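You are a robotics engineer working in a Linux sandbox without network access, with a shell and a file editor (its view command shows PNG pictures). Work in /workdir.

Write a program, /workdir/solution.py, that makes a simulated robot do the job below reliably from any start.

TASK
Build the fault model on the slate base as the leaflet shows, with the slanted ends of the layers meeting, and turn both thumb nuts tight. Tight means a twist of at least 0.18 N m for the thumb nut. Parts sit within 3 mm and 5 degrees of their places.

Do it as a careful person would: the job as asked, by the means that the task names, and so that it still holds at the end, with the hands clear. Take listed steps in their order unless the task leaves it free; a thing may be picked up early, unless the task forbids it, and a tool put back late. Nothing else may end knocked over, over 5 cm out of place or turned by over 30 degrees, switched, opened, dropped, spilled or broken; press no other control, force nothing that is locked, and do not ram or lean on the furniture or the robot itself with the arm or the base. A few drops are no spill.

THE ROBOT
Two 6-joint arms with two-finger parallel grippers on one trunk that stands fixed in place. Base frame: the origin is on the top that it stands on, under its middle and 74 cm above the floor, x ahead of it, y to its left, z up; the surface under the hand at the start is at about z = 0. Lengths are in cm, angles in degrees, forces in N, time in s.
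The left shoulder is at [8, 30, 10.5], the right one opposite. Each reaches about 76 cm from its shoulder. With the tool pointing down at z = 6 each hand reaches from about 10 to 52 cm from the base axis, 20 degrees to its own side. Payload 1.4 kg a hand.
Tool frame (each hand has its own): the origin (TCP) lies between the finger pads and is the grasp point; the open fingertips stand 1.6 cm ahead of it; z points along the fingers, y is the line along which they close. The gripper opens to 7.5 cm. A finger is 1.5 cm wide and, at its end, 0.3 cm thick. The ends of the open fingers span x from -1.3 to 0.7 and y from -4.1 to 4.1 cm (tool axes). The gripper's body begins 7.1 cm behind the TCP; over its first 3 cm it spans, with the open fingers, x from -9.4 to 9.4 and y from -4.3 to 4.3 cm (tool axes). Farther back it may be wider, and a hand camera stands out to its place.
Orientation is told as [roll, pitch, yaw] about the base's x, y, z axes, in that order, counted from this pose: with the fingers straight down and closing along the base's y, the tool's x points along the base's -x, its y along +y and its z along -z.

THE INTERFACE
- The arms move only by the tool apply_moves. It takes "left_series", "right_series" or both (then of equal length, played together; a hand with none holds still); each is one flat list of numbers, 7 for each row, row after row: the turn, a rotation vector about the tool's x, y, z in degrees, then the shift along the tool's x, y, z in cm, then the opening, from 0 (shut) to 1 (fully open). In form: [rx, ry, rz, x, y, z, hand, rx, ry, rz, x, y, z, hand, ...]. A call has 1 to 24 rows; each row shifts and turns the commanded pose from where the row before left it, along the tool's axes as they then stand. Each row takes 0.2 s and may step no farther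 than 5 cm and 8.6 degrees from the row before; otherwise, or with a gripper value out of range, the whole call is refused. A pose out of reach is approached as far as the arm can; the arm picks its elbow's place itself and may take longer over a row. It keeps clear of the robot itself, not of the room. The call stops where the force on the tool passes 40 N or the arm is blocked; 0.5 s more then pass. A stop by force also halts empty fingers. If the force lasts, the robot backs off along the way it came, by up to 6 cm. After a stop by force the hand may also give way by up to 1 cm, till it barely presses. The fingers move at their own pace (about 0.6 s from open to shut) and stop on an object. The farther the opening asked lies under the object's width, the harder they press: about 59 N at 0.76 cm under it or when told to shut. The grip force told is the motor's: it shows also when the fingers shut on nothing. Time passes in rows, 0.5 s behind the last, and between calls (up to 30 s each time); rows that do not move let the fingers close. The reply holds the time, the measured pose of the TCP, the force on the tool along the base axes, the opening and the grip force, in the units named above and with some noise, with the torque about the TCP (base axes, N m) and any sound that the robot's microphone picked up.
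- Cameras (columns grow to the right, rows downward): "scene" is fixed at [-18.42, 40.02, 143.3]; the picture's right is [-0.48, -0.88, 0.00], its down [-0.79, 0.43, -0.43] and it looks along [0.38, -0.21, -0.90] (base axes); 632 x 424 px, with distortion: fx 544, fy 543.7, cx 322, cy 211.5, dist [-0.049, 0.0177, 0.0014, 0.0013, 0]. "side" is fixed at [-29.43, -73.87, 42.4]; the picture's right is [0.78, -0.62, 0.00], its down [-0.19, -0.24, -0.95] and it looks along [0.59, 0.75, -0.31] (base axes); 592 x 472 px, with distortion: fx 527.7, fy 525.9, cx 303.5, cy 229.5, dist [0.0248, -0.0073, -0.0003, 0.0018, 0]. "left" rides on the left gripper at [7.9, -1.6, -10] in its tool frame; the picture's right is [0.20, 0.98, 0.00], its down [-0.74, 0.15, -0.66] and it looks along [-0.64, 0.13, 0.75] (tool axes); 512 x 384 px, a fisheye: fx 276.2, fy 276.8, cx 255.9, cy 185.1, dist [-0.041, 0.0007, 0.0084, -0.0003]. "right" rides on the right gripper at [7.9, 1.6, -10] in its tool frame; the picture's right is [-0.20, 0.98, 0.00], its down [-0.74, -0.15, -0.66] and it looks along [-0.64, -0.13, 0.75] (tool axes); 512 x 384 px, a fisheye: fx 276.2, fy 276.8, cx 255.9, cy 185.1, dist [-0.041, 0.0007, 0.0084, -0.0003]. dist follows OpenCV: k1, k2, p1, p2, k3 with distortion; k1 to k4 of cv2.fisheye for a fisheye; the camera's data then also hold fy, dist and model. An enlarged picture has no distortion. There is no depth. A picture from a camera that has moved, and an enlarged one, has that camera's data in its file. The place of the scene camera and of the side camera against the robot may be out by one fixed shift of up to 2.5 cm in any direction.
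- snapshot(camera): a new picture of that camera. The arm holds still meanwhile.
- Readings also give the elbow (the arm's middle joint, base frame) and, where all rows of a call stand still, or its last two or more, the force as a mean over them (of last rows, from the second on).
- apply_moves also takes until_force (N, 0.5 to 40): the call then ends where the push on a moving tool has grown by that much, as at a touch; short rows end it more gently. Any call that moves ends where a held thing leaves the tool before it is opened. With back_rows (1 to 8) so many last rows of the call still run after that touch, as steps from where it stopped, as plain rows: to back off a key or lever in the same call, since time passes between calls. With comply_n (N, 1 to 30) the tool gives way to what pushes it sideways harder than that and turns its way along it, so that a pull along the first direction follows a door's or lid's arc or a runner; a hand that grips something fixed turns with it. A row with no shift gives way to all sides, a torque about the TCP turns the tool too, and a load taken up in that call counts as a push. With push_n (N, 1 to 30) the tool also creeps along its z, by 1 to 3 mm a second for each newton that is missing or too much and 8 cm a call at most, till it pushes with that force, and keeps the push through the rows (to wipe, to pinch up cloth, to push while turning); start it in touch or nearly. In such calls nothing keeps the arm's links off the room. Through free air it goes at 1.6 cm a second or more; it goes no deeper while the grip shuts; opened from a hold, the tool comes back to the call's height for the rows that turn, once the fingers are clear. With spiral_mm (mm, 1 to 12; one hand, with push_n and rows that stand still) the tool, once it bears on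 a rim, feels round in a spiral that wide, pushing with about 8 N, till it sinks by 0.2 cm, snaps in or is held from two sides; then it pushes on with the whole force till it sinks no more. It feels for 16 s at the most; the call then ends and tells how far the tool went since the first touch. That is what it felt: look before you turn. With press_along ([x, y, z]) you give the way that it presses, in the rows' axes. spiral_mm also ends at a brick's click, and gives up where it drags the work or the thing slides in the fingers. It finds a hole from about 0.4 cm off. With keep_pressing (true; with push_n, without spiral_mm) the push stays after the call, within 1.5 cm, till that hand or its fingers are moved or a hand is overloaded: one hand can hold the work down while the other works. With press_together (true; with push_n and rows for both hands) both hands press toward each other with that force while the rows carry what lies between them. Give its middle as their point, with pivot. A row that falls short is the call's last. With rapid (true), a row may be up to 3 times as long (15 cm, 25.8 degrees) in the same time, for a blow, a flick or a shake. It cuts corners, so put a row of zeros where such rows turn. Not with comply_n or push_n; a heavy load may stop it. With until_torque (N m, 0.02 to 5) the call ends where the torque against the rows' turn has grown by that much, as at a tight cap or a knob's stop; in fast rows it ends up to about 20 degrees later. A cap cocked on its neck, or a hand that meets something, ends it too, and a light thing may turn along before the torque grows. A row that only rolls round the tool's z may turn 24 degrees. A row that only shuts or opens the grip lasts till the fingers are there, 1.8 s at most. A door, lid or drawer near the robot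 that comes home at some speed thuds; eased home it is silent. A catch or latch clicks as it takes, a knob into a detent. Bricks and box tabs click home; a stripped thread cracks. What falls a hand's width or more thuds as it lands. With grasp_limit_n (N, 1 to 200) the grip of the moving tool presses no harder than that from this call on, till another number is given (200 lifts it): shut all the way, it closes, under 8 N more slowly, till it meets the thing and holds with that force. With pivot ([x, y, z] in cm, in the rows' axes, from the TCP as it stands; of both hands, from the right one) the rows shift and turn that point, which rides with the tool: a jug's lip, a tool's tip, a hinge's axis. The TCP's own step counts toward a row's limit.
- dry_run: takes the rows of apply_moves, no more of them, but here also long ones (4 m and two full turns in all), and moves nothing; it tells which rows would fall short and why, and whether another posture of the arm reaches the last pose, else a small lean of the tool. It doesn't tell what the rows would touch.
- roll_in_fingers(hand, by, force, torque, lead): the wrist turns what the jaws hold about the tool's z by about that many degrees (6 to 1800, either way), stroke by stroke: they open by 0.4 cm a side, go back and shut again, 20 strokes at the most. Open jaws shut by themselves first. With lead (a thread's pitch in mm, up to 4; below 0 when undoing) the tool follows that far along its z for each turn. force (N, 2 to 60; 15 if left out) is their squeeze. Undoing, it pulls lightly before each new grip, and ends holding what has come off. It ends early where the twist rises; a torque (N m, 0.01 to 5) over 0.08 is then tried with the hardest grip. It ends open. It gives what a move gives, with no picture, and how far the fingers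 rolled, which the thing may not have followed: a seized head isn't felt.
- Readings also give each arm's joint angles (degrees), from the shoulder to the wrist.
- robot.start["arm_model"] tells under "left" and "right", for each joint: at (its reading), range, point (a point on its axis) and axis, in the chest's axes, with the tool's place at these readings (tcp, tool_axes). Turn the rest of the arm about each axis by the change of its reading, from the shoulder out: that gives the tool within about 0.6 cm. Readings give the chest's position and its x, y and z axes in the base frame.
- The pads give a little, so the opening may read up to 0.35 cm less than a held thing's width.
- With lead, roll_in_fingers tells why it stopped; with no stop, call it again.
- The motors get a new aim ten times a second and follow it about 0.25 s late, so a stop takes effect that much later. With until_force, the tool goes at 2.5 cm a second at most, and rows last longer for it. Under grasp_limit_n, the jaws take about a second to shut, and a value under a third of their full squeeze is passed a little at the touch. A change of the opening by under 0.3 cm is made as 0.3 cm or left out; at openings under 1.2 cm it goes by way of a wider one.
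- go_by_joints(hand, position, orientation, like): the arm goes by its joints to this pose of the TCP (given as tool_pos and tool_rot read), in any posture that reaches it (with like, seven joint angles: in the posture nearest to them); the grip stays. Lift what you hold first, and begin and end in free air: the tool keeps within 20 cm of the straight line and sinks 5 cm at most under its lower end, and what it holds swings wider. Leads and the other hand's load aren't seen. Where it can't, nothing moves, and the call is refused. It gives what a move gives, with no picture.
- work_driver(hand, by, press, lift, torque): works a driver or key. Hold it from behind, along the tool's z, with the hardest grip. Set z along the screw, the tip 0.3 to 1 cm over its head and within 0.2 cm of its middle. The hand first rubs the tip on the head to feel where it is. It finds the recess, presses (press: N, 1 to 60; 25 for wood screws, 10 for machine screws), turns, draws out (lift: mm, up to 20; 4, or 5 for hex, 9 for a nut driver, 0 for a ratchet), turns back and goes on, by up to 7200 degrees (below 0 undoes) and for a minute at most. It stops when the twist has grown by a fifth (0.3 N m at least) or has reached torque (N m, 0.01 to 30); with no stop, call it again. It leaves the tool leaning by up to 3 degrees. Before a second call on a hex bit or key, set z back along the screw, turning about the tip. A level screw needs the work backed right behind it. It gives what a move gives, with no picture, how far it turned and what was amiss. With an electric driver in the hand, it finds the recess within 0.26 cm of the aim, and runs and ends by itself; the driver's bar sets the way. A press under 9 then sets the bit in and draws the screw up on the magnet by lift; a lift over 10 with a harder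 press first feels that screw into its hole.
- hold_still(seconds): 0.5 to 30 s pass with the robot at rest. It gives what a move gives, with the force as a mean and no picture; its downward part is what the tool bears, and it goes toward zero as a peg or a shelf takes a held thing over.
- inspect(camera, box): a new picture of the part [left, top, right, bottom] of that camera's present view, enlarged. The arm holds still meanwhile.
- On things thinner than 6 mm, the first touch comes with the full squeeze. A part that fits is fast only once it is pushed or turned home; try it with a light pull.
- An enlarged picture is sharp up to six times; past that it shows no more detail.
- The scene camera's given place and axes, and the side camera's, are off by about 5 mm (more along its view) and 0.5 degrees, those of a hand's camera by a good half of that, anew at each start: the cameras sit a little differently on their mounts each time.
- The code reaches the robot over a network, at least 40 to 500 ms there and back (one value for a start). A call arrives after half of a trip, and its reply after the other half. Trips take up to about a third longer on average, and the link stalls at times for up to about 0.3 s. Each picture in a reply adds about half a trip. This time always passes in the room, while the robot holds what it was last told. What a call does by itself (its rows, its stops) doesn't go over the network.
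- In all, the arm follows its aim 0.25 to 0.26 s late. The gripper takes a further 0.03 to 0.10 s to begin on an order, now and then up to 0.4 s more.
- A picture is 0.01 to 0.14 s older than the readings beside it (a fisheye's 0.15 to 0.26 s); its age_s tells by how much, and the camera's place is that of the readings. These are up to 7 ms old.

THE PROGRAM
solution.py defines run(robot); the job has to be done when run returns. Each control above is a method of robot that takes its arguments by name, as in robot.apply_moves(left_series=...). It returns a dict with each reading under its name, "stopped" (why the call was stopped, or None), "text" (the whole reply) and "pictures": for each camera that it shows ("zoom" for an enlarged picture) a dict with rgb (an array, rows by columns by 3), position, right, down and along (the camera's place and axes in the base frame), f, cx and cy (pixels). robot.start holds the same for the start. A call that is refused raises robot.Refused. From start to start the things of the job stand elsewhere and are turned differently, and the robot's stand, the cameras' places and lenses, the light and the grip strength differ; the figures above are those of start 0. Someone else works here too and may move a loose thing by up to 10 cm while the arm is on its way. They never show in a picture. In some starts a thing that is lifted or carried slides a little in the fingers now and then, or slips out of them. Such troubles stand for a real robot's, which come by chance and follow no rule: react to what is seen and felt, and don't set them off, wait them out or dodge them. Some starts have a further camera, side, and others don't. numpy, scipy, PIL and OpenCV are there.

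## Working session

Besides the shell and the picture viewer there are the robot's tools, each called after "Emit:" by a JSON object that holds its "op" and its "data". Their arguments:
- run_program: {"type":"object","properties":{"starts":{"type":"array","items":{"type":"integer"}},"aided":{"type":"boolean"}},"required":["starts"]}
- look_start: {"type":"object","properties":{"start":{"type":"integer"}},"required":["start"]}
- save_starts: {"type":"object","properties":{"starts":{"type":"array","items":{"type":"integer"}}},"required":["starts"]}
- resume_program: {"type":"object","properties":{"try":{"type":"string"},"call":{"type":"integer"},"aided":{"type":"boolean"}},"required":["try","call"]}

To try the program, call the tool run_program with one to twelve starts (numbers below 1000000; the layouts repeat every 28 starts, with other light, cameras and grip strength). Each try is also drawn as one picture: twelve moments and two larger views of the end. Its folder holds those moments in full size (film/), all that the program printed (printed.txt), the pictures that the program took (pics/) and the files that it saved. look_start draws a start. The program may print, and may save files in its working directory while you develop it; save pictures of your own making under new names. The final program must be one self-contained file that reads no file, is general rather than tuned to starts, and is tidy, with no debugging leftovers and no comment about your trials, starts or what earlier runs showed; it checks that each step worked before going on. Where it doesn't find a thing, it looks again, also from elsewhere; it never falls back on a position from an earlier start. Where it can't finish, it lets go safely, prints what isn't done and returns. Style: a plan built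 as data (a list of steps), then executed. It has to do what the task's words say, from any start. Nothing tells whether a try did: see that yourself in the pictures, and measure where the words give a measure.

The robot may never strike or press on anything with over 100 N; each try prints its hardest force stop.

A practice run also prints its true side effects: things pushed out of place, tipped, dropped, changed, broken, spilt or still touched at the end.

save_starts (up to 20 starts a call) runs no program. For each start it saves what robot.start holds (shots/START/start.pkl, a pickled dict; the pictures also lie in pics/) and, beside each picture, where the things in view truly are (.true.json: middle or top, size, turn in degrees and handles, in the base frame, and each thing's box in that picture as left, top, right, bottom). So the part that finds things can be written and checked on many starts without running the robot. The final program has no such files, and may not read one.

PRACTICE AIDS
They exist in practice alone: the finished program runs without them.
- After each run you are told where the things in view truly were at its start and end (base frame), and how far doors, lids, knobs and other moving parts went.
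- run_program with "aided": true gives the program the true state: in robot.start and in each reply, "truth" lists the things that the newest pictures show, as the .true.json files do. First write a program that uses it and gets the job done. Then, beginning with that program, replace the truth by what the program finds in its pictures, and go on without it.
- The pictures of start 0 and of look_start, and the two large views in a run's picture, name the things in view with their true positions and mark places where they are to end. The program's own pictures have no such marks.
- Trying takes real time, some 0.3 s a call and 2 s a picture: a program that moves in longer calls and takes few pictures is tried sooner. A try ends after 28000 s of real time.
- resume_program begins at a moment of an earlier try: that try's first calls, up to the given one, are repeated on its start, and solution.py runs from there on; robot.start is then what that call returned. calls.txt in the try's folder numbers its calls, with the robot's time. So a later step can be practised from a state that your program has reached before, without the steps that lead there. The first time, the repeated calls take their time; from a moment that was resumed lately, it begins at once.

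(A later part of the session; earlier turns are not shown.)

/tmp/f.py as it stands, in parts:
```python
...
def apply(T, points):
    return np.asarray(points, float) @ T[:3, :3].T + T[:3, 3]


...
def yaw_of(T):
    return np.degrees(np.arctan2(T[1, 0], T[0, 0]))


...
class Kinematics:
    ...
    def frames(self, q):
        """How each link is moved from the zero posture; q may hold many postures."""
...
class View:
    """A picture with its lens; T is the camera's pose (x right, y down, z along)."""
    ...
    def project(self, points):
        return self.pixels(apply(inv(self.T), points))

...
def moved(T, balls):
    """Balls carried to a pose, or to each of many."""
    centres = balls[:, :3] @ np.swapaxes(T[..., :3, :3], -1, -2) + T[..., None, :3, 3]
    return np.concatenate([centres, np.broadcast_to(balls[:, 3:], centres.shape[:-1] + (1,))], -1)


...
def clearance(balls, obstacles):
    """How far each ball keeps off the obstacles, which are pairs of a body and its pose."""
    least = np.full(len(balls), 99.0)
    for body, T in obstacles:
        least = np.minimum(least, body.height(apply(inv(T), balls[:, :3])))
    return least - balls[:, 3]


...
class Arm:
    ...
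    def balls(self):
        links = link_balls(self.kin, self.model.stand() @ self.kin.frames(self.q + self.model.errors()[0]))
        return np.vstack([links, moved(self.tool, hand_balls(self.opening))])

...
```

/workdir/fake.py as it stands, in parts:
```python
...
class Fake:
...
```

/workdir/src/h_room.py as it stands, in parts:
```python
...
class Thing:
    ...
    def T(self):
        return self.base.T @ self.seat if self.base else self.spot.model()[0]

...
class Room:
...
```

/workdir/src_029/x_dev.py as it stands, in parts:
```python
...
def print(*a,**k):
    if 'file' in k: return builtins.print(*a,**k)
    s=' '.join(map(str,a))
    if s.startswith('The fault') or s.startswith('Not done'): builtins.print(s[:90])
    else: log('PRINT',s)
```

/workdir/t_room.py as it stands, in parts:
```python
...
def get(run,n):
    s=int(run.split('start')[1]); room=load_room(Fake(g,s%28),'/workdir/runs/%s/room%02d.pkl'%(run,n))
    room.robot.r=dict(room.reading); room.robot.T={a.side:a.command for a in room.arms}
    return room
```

```bash
cd /workdir && cat src/k_layers.py src/l_nuts.py
```

```text
# ---------------------------------------------------------------- putting a layer on its rods

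HOVER = INNER_TOP + 1.5
LET_GO = WIDTH + 1.6


def on_rods(arm, seat, grasp, height, most=14.0):
    """The tool's pose that holds a layer's underside at a height, right over a seat."""
    at = shift(z=height - seat[2, 3]) @ seat
    return arm.eased(at @ grasp, at[:3, 3], most)


def release_height(room, arm, layer, grasp):
    """How low a layer can be brought before the hand would touch a rod or the other block."""
    below = [thing for thing in room.layers if thing.base and thing.shape.side == layer.shape.side]
    obstacles = [entry for entry in room.bodies([layer] + below) if entry[0] is not room.base.shape.solid]
    for height in np.arange(layer.shape.floor + 0.1, INNER_TOP - 2, 0.4):
        T = on_rods(arm, room.base.T @ layer.shape.seat, grasp, height, 4)
        if T is not None and arm.leeway([T], hand_balls(LET_GO), obstacles) > 0.25:
            return height
    return None


def builder(room, layer):
    """The arm on the side of a layer's square end, with the grasps that let it go on the rods, best first."""
    shape, seat, found = layer.shape, room.base.T @ layer.shape.seat, []
    arm = room.arms[int(seat[1, 0] < 0)]
    for lean, along in itertools.product((30, 25, 35, 20, 40), (0.0, 1.0, 2.0, 3.0)):
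        grasp = grasp_pose(along, shape.top / 5, lean)
        hover, entry = on_rods(arm, seat, grasp, HOVER), on_rods(arm, seat, grasp, INNER_TOP)
        low = None if hover is None or entry is None else release_height(room, arm, layer, grasp)
        if low is not None:
            tilt = tilt_of(entry @ inv(grasp))
            cost = (low - shape.floor) + 0.6 * tilt + abs(lean - 30) / 10 + 0.2 * abs(along - shape.middle[0])
            found.append((cost, grasp))
    if not found:
        raise Trouble("no hand can bring the %s onto its rods" % layer.name)
    found.sort(key=lambda entry: entry[0])
    return arm, [grasp for cost, grasp in found if cost < found[0][0] + 1.2]


def aim_at_rods(room, arm):
    """Measure the load and the base in one picture; gives the base's pose as this arm now has it."""
    view = room.snapshot(arm)
    base = see_base(room, view)
    if not room.see_load(view, IN_FINGERS):
        raise Trouble("the %s lies badly in the fingers" % arm.load.name)
    return base


def come_over(arm, at):
    """Bring the load close over a rod's tip; at gives the tool's pose for a depth below the tip."""
    for height, across in ((0.8, 0.12), (0.35, 0.06)):
        arm.line(at(-height))
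        arm.settle(at(-height), across, 0.18)


def feel_in(arm, at, depth, needed):
    """Lower the load onto a rod, in widening circles under a light push if it bears on the tip; whether it went on."""
    def sunk():
        log("   feel", depth, arm.tool[:3, 3] - at(depth)[:3, 3], arm.room.reading[arm.side + "_force"])  # dev
        return depth - (arm.tool[2, 3] - at(depth)[2, 3]) > needed

    arm.line(at(depth), 0.3)
    if sunk():
        return True
    for radius in (0.2, 0.35, 0.5, 0.65):
        arm.follow([turn(z=360 * t) @ shift(radius + 0.15 * t) @ turn(z=-360 * t) @ at(depth) for t in np.linspace(0, 1, 10)])
        if sunk():
            break
    arm.follow([at(depth)] * 2)
    return sunk()


def thread_on(room, arm):
    layer = arm.load
    arm.travel(on_rods(arm, room.base.T @ layer.shape.seat, arm.grasp, HOVER), 1.5)
    for _ in range(3):
        seat = aim_at_rods(room, arm) @ layer.shape.seat
        note_truth(room, arm, "hover")  # dev

        def at(depth):
            return on_rods(arm, seat, arm.grasp, INNER_TOP - depth)

        come_over(arm, at)
        note_truth(room, arm, "entry")  # dev
        if feel_in(arm, at, 0.8, 0.35) and feel_in(arm, at, 1.8, 1.3):
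            break
        arm.line(at(INNER_TOP - HOVER), 1.0)
    else:
        room.base.spot = None
        raise Trouble("the %s doesn't go onto its rods" % layer.name)
    note_truth(room, arm, "in")  # dev
    deepest = INNER_TOP - release_height(room, arm, layer, arm.grasp)
    for stretch in np.array_split(np.linspace(1.8, deepest, 2 + int(deepest / 0.7))[1:], 1 + int(deepest / 3.5)):
        arm.follow([at(depth) for depth in stretch])
        miss = at(stretch[-1])[:3, 3] - arm.tool[:3, 3]
        log("   lag", miss, room.reading[arm.side + "_force"], "left", INNER_TOP - stretch[-1] - layer.shape.floor)  # dev
        if miss[2] < -1.0:
            arm.line(at(stretch[-1] + miss[2] + 0.3))
            break
    note_truth(room, arm, "low")  # dev
    arm.set_jaws(LET_GO)
    arm.load, layer.base, layer.seat = None, room.base, layer.shape.seat
    arm.line(arm.eased(shift(*seat[:3, 0] * 2.5 + 1.5 * UP) @ arm.tool @ shift(z=-2.5)))
    note_truth(room, arm, "released", layer)  # dev


def check_seat(room, arm, layer):
    """Make sure that a layer lies flat on the one below it."""
    shape = layer.shape
    if np.linalg.norm(arm.tool[:3, 3] - layer.centre) > 12:
        park(room.other(arm))
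        arm.aperture = FULL_OPENING
        arm.travel(on_rods(arm, layer.T, grasp_pose(2.0, 0.0, 30), HOVER))
    view = room.snapshot(arm)
    seat = see_base(room, view) @ shape.seat
    fit = locate(view, shape, inv(view.T) @ seat, leeway(2, 2, 2, 0.2, 0.2, 0.3), room.blockers(view, layer))
    note_fit(view, layer, fit)  # dev
    miss = offset(seat, view.T @ fit.T)
    log("   seat", miss, round(fit.score, 2), fit.count)  # dev
    if fit.count < 20 or fit.score < 0.5 or abs(miss[5]) > 0.35 or np.hypot(*miss[:2]) > 4:
        layer.base = None
        raise Trouble("the %s is not in its place" % layer.name)


def build_layer(room, layer):
    glance(room)
    find(room, room.base, layer)
    arm, grasps = builder(room, layer)
    if not layer.base:
        fetch(room, layer, arm, grasps)
        thread_on(room, arm)
    check_seat(room, arm, layer)
# ---------------------------------------------------------------- the thumb nuts

NUT_OPEN = 4.2
NUT_HOVER = 2.5
NUT_STARTS = INNER_TOP - 0.4
PITCH = 0.1
TWIST_AIM, TWIST_ENOUGH = 0.38, 0.27


class Swing:
    """How the nearer arm holds a nut on an inner rod, and how far it can turn it in one stroke."""

    def __init__(self, room, side):
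        self.rod = apply(room.base.T, (side * INNER_ROD, 0, 0))
        self.arm = arm = min(room.arms, key=lambda arm: arm.polar(shift(*self.rod))[1])
        self.bearing = arm.polar(shift(*self.rod))[0]
        obstacles = room.fixtures + room.bodies([room.base] + room.layers + room.nuts)

        def free(grasp, heading):
            poses = [self.at(height, heading) @ grasp for height in (MODEL_TOP, INNER_TOP)]
            return min(map(arm.margin, poses)) > SPARE + 1 and arm.leeway(poses, hand_balls(NUT_OPEN), obstacles) > 1.0

        ways = []
        for lean in (20, 30, 40):
            grasp = grasp_pose(-0.1, 0.3, lean)
            ends = [way * max([0, *itertools.takewhile(lambda angle: free(grasp, way * angle), range(0, 86, 5))])
                    for way in (1, -1)]
            ways.append((ends[0] - ends[1] - 2 * lean, ends, grasp))
        _, (self.first, self.last), self.grasp = max(ways, key=lambda way: way[0])
        if self.first - self.last < 30:
            raise Trouble("no hand can turn a nut on that rod")

    def at(self, height, heading):
        """The pose of a nut on the rod."""
        return flat(*self.rod[:2], self.bearing + 180 + heading, height)

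    def arc(self, height, start, end, grasp, step=8.3):
        return [self.at(height, heading) @ grasp for heading in np.linspace(start, end, 1 + math.ceil(abs(end - start) / step))[1:]]


def see_nut_in_hand(room, arm):
    view = room.close_up(arm, (arm.tool @ inv(arm.grasp))[:3, 3] - 0.7 * UP, 3.8)
    if not room.see_load(view, IN_FINGERS):
        raise Trouble("the nut lies badly in the fingers")
    arm.grasp = turn(z=-yaw_of(arm.grasp)) @ arm.grasp
    return view


def set_nut_on(room, side):
    swing = Swing(room, side)
    arm = swing.arm
    if not any(nut.spot for nut in room.nuts):
        find(room, next(nut for nut in room.nuts if not nut.base))
    nut = min((nut for nut in room.nuts if nut.spot), key=lambda nut: arm.polar(nut.T)[1])
    facing = arm.polar(nut.T)[0] + 180 - yaw_of(nut.T)
    fetch(room, nut, arm, [turn(z=facing + angle) @ swing.grasp for angle in sorted(range(-105, 106, 15), key=abs)])
    arm.grasp = turn(z=-yaw_of(arm.grasp)) @ arm.grasp
    for heading in (0.7 * swing.first, 0.2 * swing.first, 0.5 * swing.first, 0.0):
        def at(depth):
            T = swing.at(INNER_TOP - depth, heading)
            return arm.eased(T @ arm.grasp, T[:3, 3])

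        arm.travel(at(-NUT_HOVER), 1.0)
        aim_at_rods(room, arm)
        view, stud = see_nut_in_hand(room, arm), Stud(side)
        fit = room.fit(view, room.base, room.base.spot, leeway(0, 0, 0, 0.15, 0.15, 0), stud)
        if fit.count < 16 or fit.score < stud.clear:
            continue
        swing.rod = view.on_plane(view.pixels(apply(fit.T, stud.middle)), INNER_TOP)[0]
        log("   rod", swing.rod, apply(fit.world, stud.middle), apply(room.base.T, stud.middle), "swing", swing.first, swing.last)  # dev
        come_over(arm, at)
        if feel_in(arm, at, 0.9, 0.22):
            see_nut_in_hand(room, arm)
            height = (arm.tool @ inv(arm.grasp))[2, 3]
            log("   nut at", height)  # dev
            if height < INNER_TOP - 0.2:
                break
        arm.line(at(-NUT_HOVER), 1.0)
    else:
        raise Trouble("the nut doesn't go onto its rod")
    arm.trim = np.zeros(3)
    arm.follow(swing.arc(NUT_STARTS - 0.4, heading, swing.last, arm.grasp))
    arm.set_jaws(NUT_OPEN)
    arm.load, nut.base, nut.seat = None, room.base, shift(side * INNER_ROD, 0, NUT_STARTS)


def look_at_nut(room, swing, nut):
    """Measure where a nut stands on its rod, and how high."""
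    view = room.close_up(swing.arm, nut.centre, 3.0)
    fit = room.fit(view, nut, Guess(swing.at(nut.seat[2, 3], 0)), leeway(0.3, 0.3, 1, 0.3, 0.3, 0.3))
    if fit.count < 30 or fit.score < nut.shape.clear:
        nut.base = None
        raise Trouble("the nut is not on its rod")
    log("   nut seen", fit.world[:3, 3], "thought", swing.rod, nut.seat[2, 3])  # dev
    swing.rod, nut.seat[2, 3] = fit.world[:3, 3], np.clip(fit.world[2, 3], MODEL_TOP, NUT_STARTS)


def stroke(room, swing, height):
    """Grip the nut and turn it once, in short steps when it gets hard; gives the heading reached and the twist."""
    arm = swing.arm

    def twist():
        return room.reading[arm.side + "_wrist_torque"][2]

    rows = arm.jaw_row(0.0) + arm.rows(swing.arc(height, swing.first, swing.last, swing.grasp))
    stopped = arm.send(rows, until_torque=0.2)
    heading, most = wrap(yaw_of(arm.tool @ inv(swing.grasp)) - swing.bearing - 180), twist()
    if abs(arm.opening - 2 * NUT_RADIUS) > 0.4:
        raise Trouble("the fingers are off the nut")
    while stopped and most < TWIST_AIM and heading > swing.last + 4:
        heading -= 8
        arm.follow([swing.at(height, heading) @ swing.grasp])
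        most = max(most, twist())
        log("     step", heading, twist())  # dev
    log("   stroke", room.reading["time_s"], stopped, round(heading), round(height, 2), room.reading[arm.side + "_force"], room.reading[arm.side + "_wrist_torque"], arm.opening, room.reading[arm.side + "_gripper_force"])  # dev
    arm.set_jaws(NUT_OPEN)
    return heading, most


def nut_on(room, side):
    return next((nut for nut in room.nuts if nut.base and nut.seat[0, 3] * side > 0), None)


def turn_tight(room, side):
    swing = Swing(room, side)
    arm, nut = swing.arm, nut_on(room, side)
    if gap(arm.tool, swing.at(nut.seat[2, 3], swing.last) @ swing.grasp)[0] > 1.5:
        park(room.other(arm))
        arm.aperture = NUT_OPEN
        arm.travel(arm.eased(swing.at(HOVER + 1, 0) @ swing.grasp), 1.5)
        look_at_nut(room, swing, nut)
        arm.line(swing.at(nut.seat[2, 3], 0) @ swing.grasp, 1.0)
    heading = wrap(yaw_of(arm.tool @ inv(swing.grasp)) - swing.bearing - 180)
    trim, twists = np.zeros(3), [0.0]
    while twists[-1] < TWIST_AIM and min(twists[-2:]) < TWIST_ENOUGH:
        if len(twists) > 50:
            raise Trouble("the nut doesn't get tight")
        arm.trim = trim
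        arm.follow(swing.arc(nut.seat[2, 3], heading, swing.first, swing.grasp))
        if len(twists) % 5 == 1:
            look_at_nut(room, swing, nut)
        height = nut.seat[2, 3]
        arm.settle(swing.at(height, swing.first) @ swing.grasp, 0.15, 0.15, 3)
        trim, arm.trim = arm.trim, np.zeros(3)
        heading, twist = stroke(room, swing, height - 0.05)
        nut.seat[2, 3] = max(MODEL_TOP, height - PITCH * (swing.first - heading) / 360)
        twists.append(twist)
    look_at_nut(room, swing, nut)
    arm.line(arm.eased(shift(z=2.5) @ arm.tool), 1.0)
    if nut.seat[2, 3] > MODEL_TOP + 0.25:
        raise Trouble("the nut binds before it is down")


def fasten(room, side):
    glance(room)
    find(room, room.base)
    if not nut_on(room, side):
        set_nut_on(room, side)
    turn_tight(room, side)
```

```bash
cd /workdir && awk '/== put the left red/{f=1} f{print} /SKIPPED/{if(f) exit}' runs/030_start113/log.txt | grep -v "      fit" | cut -c1-260 | head -60
```

```text
== put the left red layer on its rods 0 220.2 real 246
  bring left red layer right final 4.0 8.0 [ 19.11 -28.38   0.8 ] 16 -> [ 24.22 -23.51] 66
      twin 1.13 0.76
   !! 238.9 right None ['the right forearm leant on something, up to 17 N']
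   !! 239.8 right None ['the right forearm leant on something, up to 16 N']
   !! 241.0 right stopped in row 1 (right hand): the arm was blocked (forearm on something outside); the commanded pose is now the measured one ['the right forearm leant on something, up to 27 N', 'stops so far: 1']
PRINT Trouble with the step to put the left red layer on its rods: the right arm was stopped: stopped in row 1 (right hand): the arm was blocked (forearm on something outside); the commanded pose is now the measured one
TROUBLE 241.0 the right arm was stopped: stopped in row 1 (right hand): the arm was blocked (forearm on something outside); the commanded pose is now the measured one
saved room09.pkl t 242.2
== put the left red layer on its rods 1 242.2 real 269
   !! 245.4 right None ['stops so far: 1']
   !! 250.6 right None ['stops so far: 1']
   missing []
  bring left red layer right final 4.0 8.0 [ 19.1  -28.35   0.8 ] 16 -> [ 24.22 -23.51] 66
   !! 257.8 right None ['stops so far: 1']
   !! 260.1 right None ['stops so far: 1']
      twin 1.14 0.76
   !! 263.0 right None ['stops so far: 1']
   !! 264.6 right None ['the right forearm leant on something, up to 14 N', 'stops so far: 1']
   !! 265.5 right None ['the right forearm leant on something, up to 15 N', 'stops so far: 1']
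   !! 266.6 right stopped in row 1 (right hand): the arm was blocked; the commanded pose is now the measured one ['the right forearm leant on something, up to 22 N', 'stops so far: 2']
PRINT Trouble with the step to put the left red layer on its rods: the right arm was stopped: stopped in row 1 (right hand): the arm was blocked; the commanded pose is now the measured one
TROUBLE 266.6 the right arm was stopped: stopped in row 1 (right hand): the arm was blocked; the commanded pose is now the measured one
saved room10.pkl t 267.8
== put the left red layer on its rods 2 267.8 real 295
   !! 271.0 right None ['stops so far: 2']
   !! 277.4 right None ['stops so far: 2']
   missing []
  bring left red layer right final 4.0 8.0 [ 19.08 -28.34   0.8 ] 16 -> [ 24.22 -23.51] 66
   !! 284.6 right None ['stops so far: 2']
   !! 285.7 right None ['stops so far: 2']
      twin 1.14 0.75
   !! 288.5 right None ['stops so far: 2']
   !! 290.0 right None ['the right forearm leant on something, up to 16 N', 'stops so far: 2']
   !! 290.9 right None ['the right forearm leant on something, up to 18 N', 'stops so far: 2']
   !! 291.9 right None ['the right forearm leant on something, up to 17 N', 'stops so far: 2']
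   !! 292.8 right None ['the right forearm leant on something, up to 13 N', 'stops so far: 2']
   !! 293.7 right None ['the right forearm leant on something, up to 13 N', 'stops so far: 2']
   !! 294.6 right None ['the right forearm leant on something, up to 12 N', 'stops so far: 2']
   !! 295.5 right None ['the right forearm leant on something, up to 19 N', 'stops so far: 2']
PRINT Trouble with the step to put the left red layer on its rods: something is in the way beside the left red layer
TROUBLE 295.5 something is in the way beside the left red layer
saved room11.pkl t 296.7
SKIPPED put the left red layer on its rods
```

```bash
cd /workdir && grep -A14 "TROUBLE 1754" runs/030_start111/log.txt | cut -c1-200; awk '/== put the left red/{f=1} f{print} /SKIPPED/{if(f) exit}' runs/030_start118/log.txt | cut -c1-200 | head -60; cat tl.py t_room.py ed.py
```

```text
TROUBLE 1754.3 Traceback (most recent call last):
  File "solution.py", line 2256, in perform
    action(room, *arguments)
    ~~~~~~^^^^^^^^^^^^^^^^^^
  File "solution.py", line 2018, in build_layer
    fetch(room, layer, arm, grasps)
    ~~~~~^^^^^^^^^^^^^^^^^^^^^^^^^^
  File "solution.py", line 1878, in fetch
    if way and pick(room, arm, thing, *way[1:]):
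               ~~~~^^^^^^^^^^^^^^^^^^^^^^^^^^^^
  File "solution.py", line 1749, in pick
    aperture, low = can_take(room, arm, thing, thing.T, grasp, -0.7), thing.T @ grasp
                                               ^^^^^^^
  File "solution.py", line 1261, in T
    return self.base.T @ self.seat if self.base else self.spot.model()[0]
== put the left red layer on its rods 0 429.1 real 505
  bring left red layer right final 4.0 8.0 [ 51.06 -39.84   0.8 ] -68 -> [21.26  3.47] 62
      fit 72 right left red layer 0.46 144
    candidate red layer 0.81 [ 49.6 -41.6] -70
      fit 73 right right red layer 0.66 197
    identify right red layer 0.62/-0.052 0.66/0.060
    candidate red layer 0.62 [ 51.2 -45.6] -70
      fit 74 right left red layer 0.6 273
    identify left red layer 0.60/0.024 0.68/-0.026
    candidate red layer 0.45 [ 48.8 -36.8] -70
      fit 75 right left red layer 0.35 182
    identify left red layer 0.35/-0.019 0.36/-0.077
    candidate red layer 0.44 [ 55.2 -48. ] 20
      fit 76 right left red layer 0.38 166
    identify left red layer 0.38/0.070 0.34/-0.029
PRINT Trouble with the step to put the left red layer on its rods: the left red layer is not as it seemed
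TROUBLE 442.9 the left red layer is not as it seemed
saved room09.pkl t 451.0
== put the left red layer on its rods 1 451.0 real 532
    candidate red layer 0.99 [ 51.2 -40. ] -70
      fit 77 scene left red layer 0.96 195
    identify left red layer 0.96/0.092 0.81/-0.037
   missing []
  bring left red layer right final 4.0 8.0 [ 51.05 -39.83   0.8 ] -68 -> [21.26  3.47] 62
      fit 78 right left red layer 0.47 145
    candidate red layer 0.81 [ 49.6 -41.6] -70
      fit 79 right right red layer 0.63 192
    identify right red layer 0.64/-0.052 0.63/0.052
    candidate red layer 0.61 [ 51.2 -45.6] -70
      fit 80 right right red layer 0.57 241
    identify right red layer 0.51/0.024 0.57/0.058
    candidate red layer 0.46 [ 55.2 -48. ] 20
      fit 81 right left red layer 0.38 177
    identify left red layer 0.38/0.067 0.33/-0.058
    candidate red layer 0.44 [ 48.8 -36.8] -70
      fit 82 right left red layer 0.35 200
    identify left red layer 0.35/-0.017 0.29/0.005
PRINT Trouble with the step to put the left red layer on its rods: the left red layer is not as it seemed
TROUBLE 466.2 the left red layer is not as it seemed
saved room10.pkl t 474.3
== put the left red layer on its rods 2 474.3 real 564
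    candidate red layer 0.99 [ 51.2 -40. ] -70
      fit 83 scene left red layer 0.96 195
    identify left red layer 0.96/0.093 0.81/-0.036
   missing []
  bring left red layer right final 4.0 8.0 [ 51.05 -39.83   0.8 ] -68 -> [21.26  3.47] 62
      fit 84 right left red layer 0.44 144
    candidate red layer 0.82 [ 49.6 -41.6] -70
      fit 85 right right red layer 0.63 192
    identify right red layer 0.58/-0.060 0.63/0.056
    candidate red layer 0.66 [ 51.2 -45.6] -70
      fit 86 right left red layer 0.49 260
    identify left red layer 0.49/0.055 0.57/-0.049
    candidate red layer 0.44 [ 48.8 -36.8] -80
      fit 87 right left red layer 0.39 186
    identify left red layer 0.39/0.000 0.34/-0.080
    candidate red layer 0.43 [ 55.2 -47.2] 30
      fit 88 right left red layer 0.37 177
    identify left red layer 0.37/0.073 0.34/-0.046
PRINT Trouble with the step to put the left red layer on its rods: the left red layer is not as it seemed
import cv2,numpy as np,sys
# tl.py run n n n ... 
ims=[];r=None
for a in sys.argv[1:]:
    if '_' in a: r=a
    else: ims.append(cv2.resize(cv2.imread('/workdir/runs/%s/fit_%03d.jpg'%(r,int(a))),(600,450),interpolation=cv2.INTER_AREA))
if len(ims)%2: ims.append(ims[0]*0)
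cv2.imwrite('/tmp/a.png',np.vstack([np.hstack(ims[k:k+2]) for k in range(0,len(ims),2)]))
import sys,time,collections; sys.path.insert(0,'/workdir')
from fake import *
g=load_all(); globals().update(g); from builtins import print
def get(run,n):
    s=int(run.split('start')[1]); room=load_room(Fake(g,s%28),'/workdir/runs/%s/room%02d.pkl'%(run,n))
    room.robot.r=dict(room.reading); room.robot.T={a.side:a.command for a in room.arms}
    return room
def sub(path, old, new, count=1):
    path='/workdir/src/'+path
    s=open(path).read(); assert old in s,(path,old); open(path,'w').write(s.replace(old,new,count))
def between(path, a, b, new):
    path='/workdir/src/'+path
    s=open(path).read(); i=s.index(a); j=s.index(b,i) if b else len(s); open(path,'w').write(s[:i]+new+s[j:])
```

```bash
cd /workdir && head -120 runs/030_start118/log.txt | cut -c1-160 | grep -v candidate | head -110; python3 tl.py 030_start118 72 73 77 78
```

```text
== find the base and the leaflet 0 0.0 real 0
      fit 1 scene slate base 0.88 441
    identify slate base 0.88/0.429
      fit 2 scene leaflet 0.91 182
    identify leaflet 0.91/0.457
      fit 3 scene left pink layer 0.93 184
    identify left pink layer 0.93/0.087
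      fit 4 scene left red layer 0.96 195
    identify left red layer 0.96/0.092 0.82/-0.033
      fit 5 scene right red layer 0.96 183
    identify right red layer 0.69/-0.083 0.96/0.086
      fit 6 scene right black layer 0.95 172
    identify right black layer 0.70/-0.014 0.95/0.076
      fit 7 scene left black layer 0.97 188
    identify left black layer 0.97/0.092 0.87/-0.035
      fit 8 scene right blue layer 0.94 198
    identify right blue layer 0.80/-0.033 0.94/0.075
      fit 9 scene left blue layer 0.93 227
    identify left blue layer 0.93/0.097 0.88/0.028
      fit 10 scene right cream layer 0.98 103
    identify right cream layer 0.79/0.002 0.98/0.112
      fit 11 scene left cream layer 0.96 99
    identify left cream layer 0.96/0.210 0.90/0.131
      fit 12 scene right green layer 0.93 230
    identify right green layer 0.60/0.016 0.93/0.063
      fit 13 scene left green layer 0.91 185
    identify left green layer 0.91/0.103 0.64/-0.053
      fit 14 scene right yellow layer 0.95 216
    identify right yellow layer 0.95/0.081
      fit 15 scene thumb nut 0.94 92
    identify thumb nut 0.94/0.493 0.94/0.493
      fit 16 scene thumb nut 0.94 92
    identify thumb nut 0.94/0.487 0.94/0.487
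   missing []
saved room01.pkl t 38.0
== get to know the left arm 0 38.0 real 62
      fit 17 left slate base 0.89 262
      fit 17 left left blue layer 0.92 91
      fit 17 left left green layer 0.96 70
      fit 18 left slate base 0.88 296
      fit 18 left left pink layer 0.94 86
      fit 18 left left blue layer 0.93 84
      fit 18 left left green layer 0.96 73
      fit 18 left right cream layer 0.98 19
      fit 19 left slate base 0.92 190
      fit 19 left left blue layer 0.93 68
      fit 19 left left green layer 0.96 73
      fit 19 left right black layer 0.95 74
      fit 19 left right cream layer 0.85 126
      fit 20 left slate base 0.88 282
      fit 20 left left pink layer 0.94 87
      fit 20 left left blue layer 0.92 80
      fit 20 left right cream layer 0.98 15
      fit 21 left slate base 0.88 271
      fit 21 left left blue layer 0.91 85
      fit 21 left right green layer 0.91 68
      fit 22 left slate base 0.87 255
      fit 22 left left blue layer 0.91 82
      fit 22 left right green layer 0.91 79
      fit 23 left slate base 0.85 281
      fit 23 left left pink layer 0.93 57
      fit 23 left right green layer 0.91 69
saved room02.pkl t 69.4
== get to know the right arm 0 69.4 real 88
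      fit 24 right slate base 0.61 298
      fit 24 right left blue layer 0.33 94
    moved left blue layer
      fit 24 right right black layer 0.24 63
    moved right black layer
      fit 24 right right blue layer 0.39 77
    moved right blue layer
      fit 25 right slate base 0.62 291
      fit 25 right right cream layer 0.09 30
      fit 25 right right green layer 0.41 60
      fit 26 right slate base 0.5 249
      fit 27 right slate base 0.5 276
      fit 28 right slate base 0.36 298
      fit 29 right slate base 0.46 281
      fit 30 right slate base 0.55 298
      fit 31 right slate base 0.51 224
      fit 32 right slate base 0.54 297
      fit 33 right slate base 0.44 243
      fit 34 right slate base 0.62 279
      fit 34 right right red layer 0.28 80
    moved right red layer
      fit 35 right slate base 0.64 191
PRINT Trouble with the step to get to know the right arm: the right hand's camera doesn't find the base
TROUBLE 130.2 the right hand's camera doesn't find the base
saved room03.pkl t 132.1
== get to know the right arm 1 132.1 real 135
      fit 36 scene slate base 0.88 475
    identify slate base 0.88/0.434
      fit 37 scene right blue layer 0.94 193
    identify right blue layer 0.81/-0.023 0.94/0.074
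      fit 38 scene left blue layer 0.93 227
    identify left blue layer 0.93/0.097 0.87/0.025
      fit 39 scene right red layer 0.96 183
    identify right red layer 0.69/-0.082 0.96/0.085
      fit 40 scene right black layer 0.95 144
```

View /tmp/a.png

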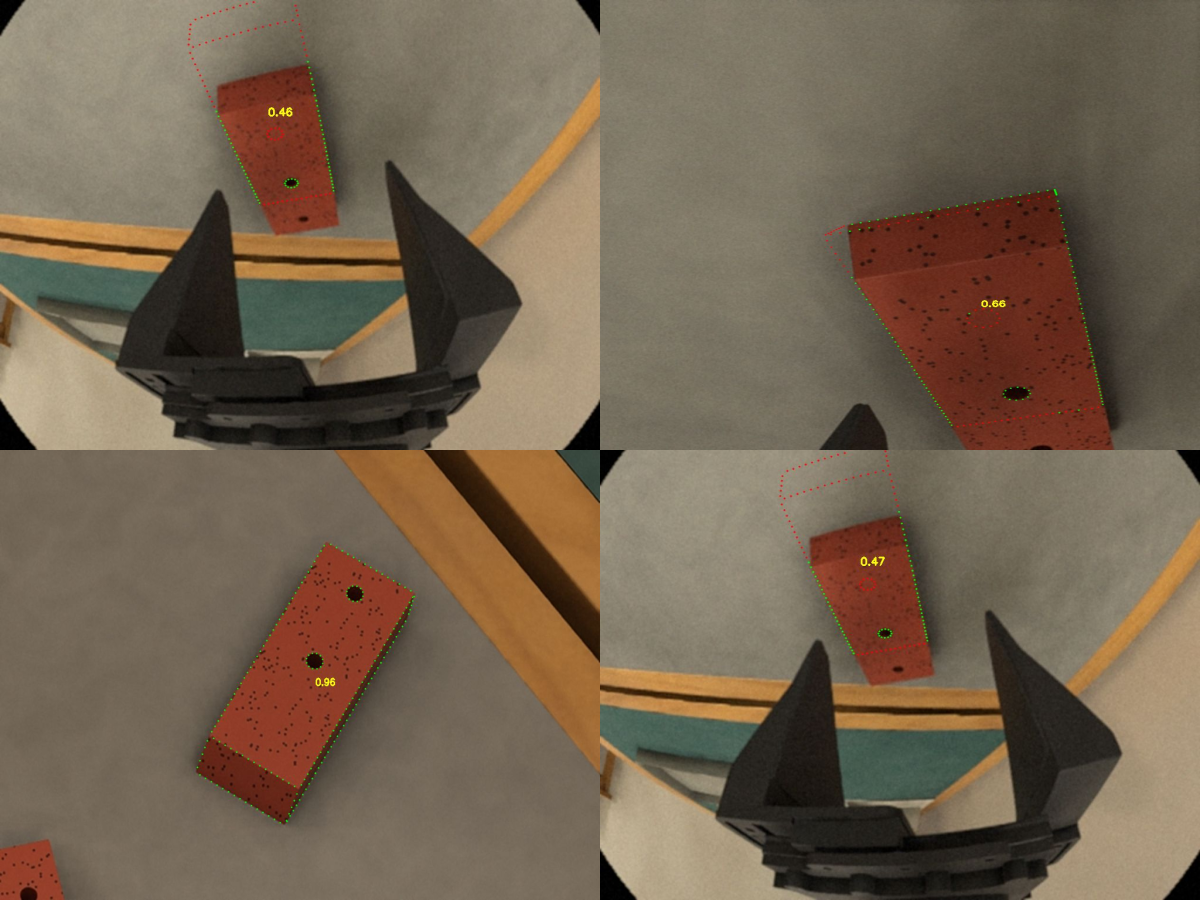

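```bash
cd /workdir && python3 tl.py 030_start118 24 25 26 17; for f in runs/0{24,29,30}_*/log.txt; do echo -n "$f: "; awk '/== get to know/{printf " | "} /== read the|== put|== find the parts/{exit} /fit.*(left|right) slate/{printf "%s ", $6}' $f; echo; done | cut -c1-220
```

```text
runs/024_start84/log.txt:  | 0.81 0.85 0.87 0.86 0.88 0.88 0.88  | 0.85 0.89 0.9 0.9 0.9 0.88 0.86 
runs/024_start85/log.txt:  | 0.64 0.84 0.83 0.85 0.84 0.84 0.83  | 0.8 0.8 0.75 0.82 0.82 0.8 0.79 
runs/024_start86/log.txt:  | 0.85 0.79 0.74 0.75 0.76 0.8 0.8  | 0.89 0.84 0.85 0.84 0.86 0.82 0.86 
runs/024_start87/log.txt:  | 0.8 0.84 0.81 0.85 0.85 0.83 0.85  | 0.76 0.85 0.88 0.84 0.89 0.88 0.87 
runs/024_start88/log.txt:  | 0.8 0.81 0.78 0.78 0.79 0.8 0.81  | 0.81 0.88 0.81 0.82 0.84 0.83 0.86 
runs/024_start89/log.txt:  | 0.83 0.84 0.81 0.82 0.83 0.83 0.78  | 0.85 0.89 0.82 0.88 0.85 0.84 0.84 
runs/024_start90/log.txt:  | 0.7 0.88 0.87 0.86 0.83 0.82 0.86  | 0.83 0.87 0.86 0.85 0.85 0.87 0.88 
runs/024_start91/log.txt:  | 0.78 0.88 0.87 0.87 0.85 0.87 0.89  | 0.84 0.83 0.84 0.85 0.86 0.83 0.85 
runs/024_start92/log.txt:  | 0.83 0.86 0.82 0.83 0.81 0.83 0.85  | 0.77 0.81 0.83 0.82 0.83 0.85 0.83 
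runs/024_start93/log.txt:  | 0.86 0.88 0.89 0.86 0.88 0.9 0.9  | 0.93 0.85 0.9 0.88 0.88 0.89 0.89 
runs/024_start94/log.txt:  | 0.78 0.88 0.83 0.85 0.85 0.89 0.87  | 0.89 0.87 0.87 0.86 0.87 0.87 0.86 
runs/024_start95/log.txt:  | 0.91 0.85 0.83 0.85 0.89 0.86 0.84  | 0.75 0.8 0.81 0.8 0.82 0.84 0.8 
runs/029_start100/log.txt:  | 0.87 0.84 0.86 0.82 0.84 0.83 0.84  | 0.86 0.86 0.86 0.88 0.89 0.82 0.86 
runs/029_start101/log.txt:  | 0.85 0.83 0.85 0.82 0.84 0.86 0.84  | 0.84 0.79 0.8 0.84 0.79 0.82 0.85 
runs/029_start102/log.txt:  | 0.72 0.77 0.81 0.79 0.81 0.82 0.81  | 0.84 0.85 0.86 0.86 0.87 0.87 0.85 
runs/029_start103/log.txt:  | 0.86 0.84 0.84 0.78 0.77 0.78 0.74  | 0.87 0.92 0.8 0.8 0.82 0.78 0.85 
runs/029_start104/log.txt:  | 0.84 0.85 0.86 0.84 0.87 0.88 0.87  | 0.87 0.86 0.86 0.86 0.89 0.86 0.86 
runs/029_start106/log.txt: 0.65  | 0.88 0.74 0.79 0.72 0.78 0.89 0.87  | 0.62 0.61 0.89 0.87 0.84 0.89 0.85 
runs/029_start107/log.txt:  | 0.8 0.84 0.83 0.81 0.82 0.83 0.84  | 0.82 0.74 0.71 0.77 0.78 0.76 0.8 
runs/029_start110/log.txt:  | 0.84 0.8 0.8 0.8 0.8 0.83 0.83  | 0.84 0.81 0.8 0.82 0.8 0.8 0.78 
runs/029_start96/log.txt:  | 0.9 0.9 0.92 0.88 0.88 0.87 0.87  | 0.88 0.85 0.76 0.76 0.76 0.85 0.79 
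runs/029_start97/log.txt:  | 0.87 0.85 0.84 0.84 0.84 0.84 0.82  | 0.62 0.75 0.8 0.8 0.8 0.78 0.82 
runs/029_start98/log.txt:  | 0.86 0.84 0.85 0.82 0.85 0.8 0.78  | 0.83 0.84 0.77 0.83 0.82 0.85 0.81 
runs/029_start99/log.txt:  | 0.82 0.84 0.83 0.86 0.82 0.8 0.81  | 0.82 0.87 0.81 0.83 0.84 0.85 0.83 
runs/030_start108/log.txt:  | 0.9 0.9 0.87 0.91 0.85 0.87 0.89  | 0.83 0.79 0.84 0.81 0.81 0.8 0.83 
runs/030_start111/log.txt:  | 0.78 0.82 0.83 0.85 0.84 0.83 0.78  | 0.88 0.78 0.82 0.85 0.82 0.78 0.75 
runs/030_start113/log.txt:  | 0.86 0.87 0.86 0.85 0.89 0.87 0.86  | 0.85 0.85 0.83 0.88 0.84 0.85 0.86 
runs/030_start115/log.txt:  | 0.87 0.88 0.88 0.85 0.85 0.88 0.85  | 0.85 0.87 0.91 0.89 0.88 0.85 0.88 
runs/030_start116/log.txt:  | 0.83 0.85 0.85 0.87 0.86 0.84 0.83  | 0.9 0.87 0.81 0.84 0.86 0.81 0.86 
runs/030_start118/log.txt:  | 0.89 0.88 0.92 0.88 0.88 0.87 0.85  | 0.61 0.62 0.5 0.5 0.36 0.46 0.55 0.51 0.54 0.44 0.62 0.64  | 0.58 0.55 0.48 0.6 0.62 0.55 0.56 0.52 0.5 0.52 0.58 
runs/030_start120/log.txt:  | 0.84 0.88 0.86 0.87 0.87 0.86 0.85  | 0.88 0.85 0.88 0.83 0.87 0.86 0.86 
runs/030_start131/log.txt:  | 0.82 0.81 0.81 0.81 0.77 0.76 0.79  | 0.87 0.9 0.82 0.85 0.78 0.71 0.76 
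```

View /tmp/a.png

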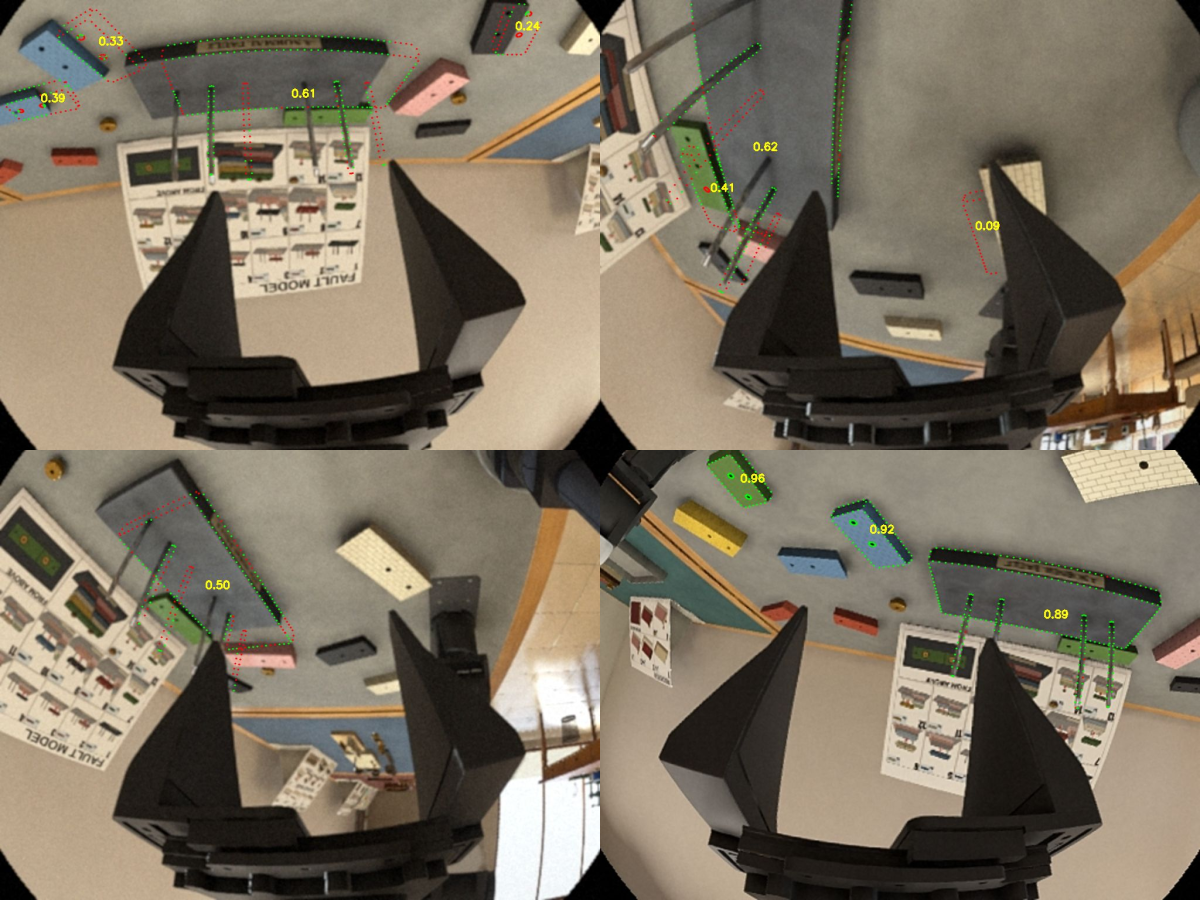

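```bash
cd /workdir && ls runs/030_start113 | grep -v fit_ | head -40 | tr '\n' ' '; ls runs/030_start113/pics | head -8; ls runs/030_start113/pics | wc -l; ls runs/029_start97/pics | wc -l; cat runs/030_start113/pics/$(ls runs/030_start113/pics | grep right.json | head -3 | tail -1); echo; grep -n -E "^ *[0-9]+.*(23[6-9]|24[01])\.[0-9]" runs/030_start113/calls.txt | cut -c1-200 | head -12; grep -h -B2 "TROUBLE.*left the tool" runs/02[0-9]_*/log.txt | grep -c TROUBLE; df -h . | tail -1; cat fake.py
```

```text
calls.txt film film.png log.txt pics printed.txt room01.pkl room02.pkl room03.pkl room04.pkl room05.pkl room06.pkl room07.pkl room08.pkl room09.pkl room10.pkl room11.pkl room12.pkl room13.pkl room14.pkl room15.pkl room16.pkl room17.pkl room18.pkl room19.pkl room20.pkl room21.pkl room22.pkl room23.pkl room24.pkl room25.pkl room26.pkl solution.py 000_left.json
000_left.png
000_right.json
000_right.png
000_scene.json
000_scene.png
000_side.json
000_side.png
766
352
{"position": [19.88, 0.1, 23.83], "right": [0.3099, 0.9466, 0.0889], "down": [0.4514, -0.2287, 0.8625], "along": [0.8368, -0.2272, -0.4982], "f": 276.2, "cx": 255.9, "cy": 185.1, "fy": 276.8, "dist": [-0.041, 0.0007, 0.0084, -0.0003], "model": "fisheye", "age_s": 0.239}
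151:151 237.3 s apply_moves
152:152 238.9 s apply_moves
153:153 239.8 s apply_moves
154:154 241.0 s apply_moves
770:770 1236.1 s hold_still
771:771 1236.3 s snapshot
772:772 1236.6 s snapshot
773:773 1238.1 s inspect
774:774 1239.2 s inspect
775:775 1241.3 s apply_moves
10
/dev/vda        252G  5.2G   76G   7% /
"""A kinematic stand-in for the robot, for checking planning offline (no pictures)."""
from dev import *
def load_all():
    os.makedirs('/tmp/w',exist_ok=True); os.chdir('/tmp/w')
    return load_src(*[os.path.basename(f) for f in sorted(glob.glob('/workdir/src/[a-w]_*.py'))],'x_dev.py')
class Fake:
    def __init__(s,g,n):
        s.g=g; s.start=pickle.load(open(f'/workdir/shots/{n}/start.pkl','rb')); s.r=dict(s.start); s.rows=0
        s.T={k:g['tool_pose'](s.start,k) for k in('left','right')}
    def apply_moves(s,**kw):
        g=s.g
        for side in s.T:
            if side+'_series' in kw:
                for row in np.reshape(kw[side+'_series'],(-1,7)):
                    assert np.linalg.norm(row[:3])<=8.6 and np.linalg.norm(row[3:6])<=5
                    s.T[side]=s.T[side]@g['nudge'](row[:6]); s.rows+=1
                s.r=dict(s.r); s.r[side+'_tool_pos']=s.T[side][:3,3]; s.r[side+'_opening']=max(row[6]*7.5,s.r.get('stop_at',0))
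                s.r[side+'_tool_rot']=g['Rotation'].from_matrix(s.T[side][:3,:3]@g['DOWN']).as_euler('xyz',degrees=True)
        s.r['text']=''; return s.r
    def hold_still(s,**kw): return s.r
    def dry_run(s,**kw):
        g=s.g; s.dry=getattr(s,'dry',0)+1
        (k,v),=kw.items(); T=s.T[k[:-7]]
        for row in np.reshape(v,(-1,7)): T=T@g['nudge'](row[:6])
        d=g['clearance'](g['moved'](T,g['hand_balls'](7.5)),[(b,np.eye(4)) for b in g['guarded_bodies']([(6,30,0),(6,-30,0)])]).min()
        return {'text':'no clear posture' if d<0 else 'ok'}
```

```bash
cd /workdir && cat > /tmp/t1.py <<'E'
exec(open('/workdir/t_room.py').read())
room=get('030_start113',9); a=room.arms[1]
print(a.q, a.kin.limits.T, a.tool, room.base.centre, yaw_of(room.base.T), room.leaflet.centre)
print(a.kin.points)
B=a.balls()[:11]
for b in B: print(b, [(t.name,round(float(clearance(b[None],[(s,t.T) for s in t.shape.solids])[0]),1)) for t in room.things if t.placed and clearance(b[None],[(s,t.T) for s in t.shape.solids])[0]<5])
print(room.reading['right_elbow'],room.reading['right_force'],room.reading['right_joint angles'])
E
python3 /tmp/t1.py
```

```text
[ 11.95   7.03  36.54 -25.72  -1.41   5.  ] [[-148.  -88.  -88. -178.  -88. -118.]
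 [ 173.  118.   85.   -2.   88.  118.]] [[ -0.91  -0.28  -0.3   21.77]
 [ -0.26   0.96  -0.09 -27.51]
 [  0.32  -0.    -0.95   2.62]
 [  0.     0.     0.     1.  ]] [ 39.2  -17.35   1.1 ] -89.76756830278131 [ 60.27 -20.16  13.25]
[[  6.   -29.99   6.4 ]
 [  8.   -29.99  10.49]
 [  8.01 -29.99  36.89]
 [ 32.5  -29.99  42.89]
 [ 32.49 -29.99  35.5 ]
 [ 32.49 -29.99  35.5 ]]
[  8.63 -29.71  10.13   5.5 ] [('left red layer', 3.0)]
[  9.35 -29.52  16.69   5.5 ] []
[ 10.07 -29.33  23.24   5.5 ] []
[ 10.78 -29.14  29.8    5.5 ] []
[ 11.5  -28.95  36.36   5.5 ] []
[ 19.79 -27.19  36.7    5.  ] []
[ 23.12 -26.5   33.57   4.88] []
[ 26.45 -25.81  30.44   4.75] []
[ 29.78 -25.11  27.3    4.62] []
[ 33.11 -24.42  24.17   4.5 ] []
[ 30.85 -24.94  17.15   5.5 ] [('slate base', 2.6)]
[11.1, -28.9, 36.68] [-0.3, 0.0, 0.1] [12.0, 7.0, 0.0, 126.5, 64.3, 91.3, -4.9]
```

```bash
cd /workdir && ls runs/030_start113/film; ls runs/030_start113/pics | grep png | sed -n 55,80p | tr '\n' ' '; python3 -c "
import cv2,numpy as np
a=cv2.imread('start0/pics/000_side.png'); b=cv2.imread('runs/030_start113/pics/000_side.png')
cv2.imwrite('/tmp/a.png',cv2.resize(b,None,fx=2,fy=2,interpolation=cv2.INTER_CUBIC))"
```

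```text
00_0s.png
01_182s.png
02_429s.png
03_587s.png
04_706s.png
05_820s.png
06_964s.png
07_1066s.png
08_1144s.png
09_1182s.png
10_1248s.png
11_1368s.png
179_right.png 189_scene.png 190_scene.png 194_right.png 204_scene.png 205_scene.png 209_right.png 223_scene.png 225_scene.png 228_left.png 237_left.png 241_left.png 242_scene.png 249_left.png 259_left.png 262_left.png 283_left.png 285_left.png 292_scene.png 293_zoom.png 294_zoom.png 295_scene.png 296_zoom.png 297_zoom.png 298_scene.png 299_zoom.png 
```

View /tmp/a.png

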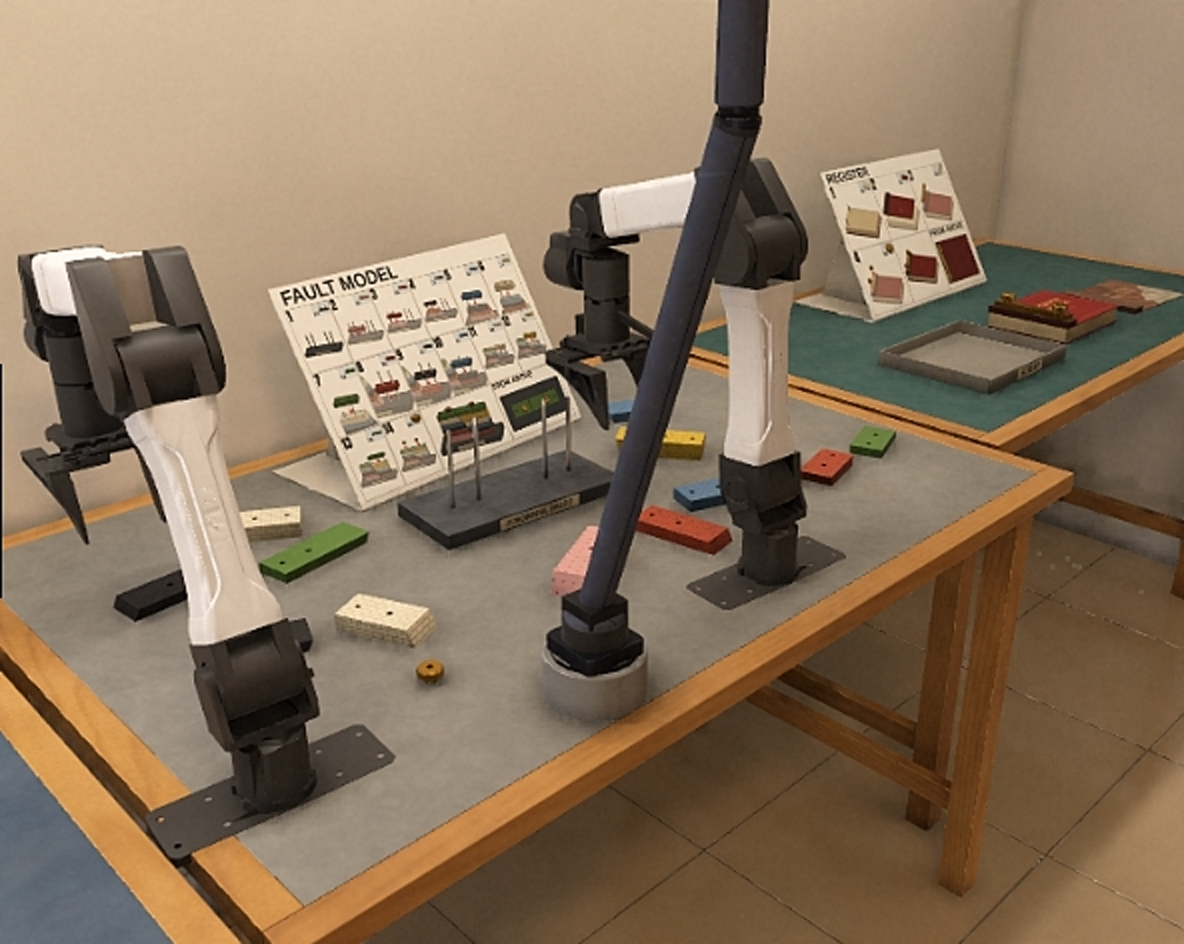

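```bash
cd /workdir && cat > /tmp/t2.py <<'E'
exec(open('/workdir/t_room.py').read())
ims=[]
for n in range(28):
    f=Fake(g,n)
    if 'side' not in f.start['pictures']: continue
    room=Room(f); v=View(f.start['pictures']['side'])
    for a in room.arms:
        fr=a.kin.frames(a.q); w=apply(fr[3],a.kin.points[4])
        d=w-v.T[:3,3]; d/=np.linalg.norm(d)
        if abs(d[1])<0.8: continue
        K=5; im=cv2.resize(v.rgb,None,fx=K,fy=K,interpolation=cv2.INTER_CUBIC)
        B=np.vstack([a.balls(),moved(fr[3],np.array([(*(a.kin.points[4]+(5.2,0,0)),3.9)]))])
        for i,b in enumerate(B):
            if b[3]<1.7: continue
            p=(v.project(b[:3])+0.5)*K; r=b[3]/np.linalg.norm(b[:3]-v.T[:3,3])*v.f[0]*K
            cv2.circle(im,tuple(int(x) for x in p),int(r),(255,0,0) if i==len(B)-1 else (0,255,0),1,cv2.LINE_AA)
        p=((v.project(w)+0.5)*K).astype(int); R=int(22/np.linalg.norm(w-v.T[:3,3])*v.f[0]*K)
        c=im[max(0,p[1]-R):p[1]+R,max(0,p[0]-R):p[0]+R]
        if c.shape[0]==c.shape[1]: ims.append(cv2.resize(c,(440,440),interpolation=cv2.INTER_AREA))
print(len(ims)); ims=(ims*6)[:6]
cv2.imwrite('/tmp/a.png',np.vstack([np.hstack(ims[:3]),np.hstack(ims[3:6])])[...,::-1])
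E
python3 /tmp/t2.py
```

```text
17
```

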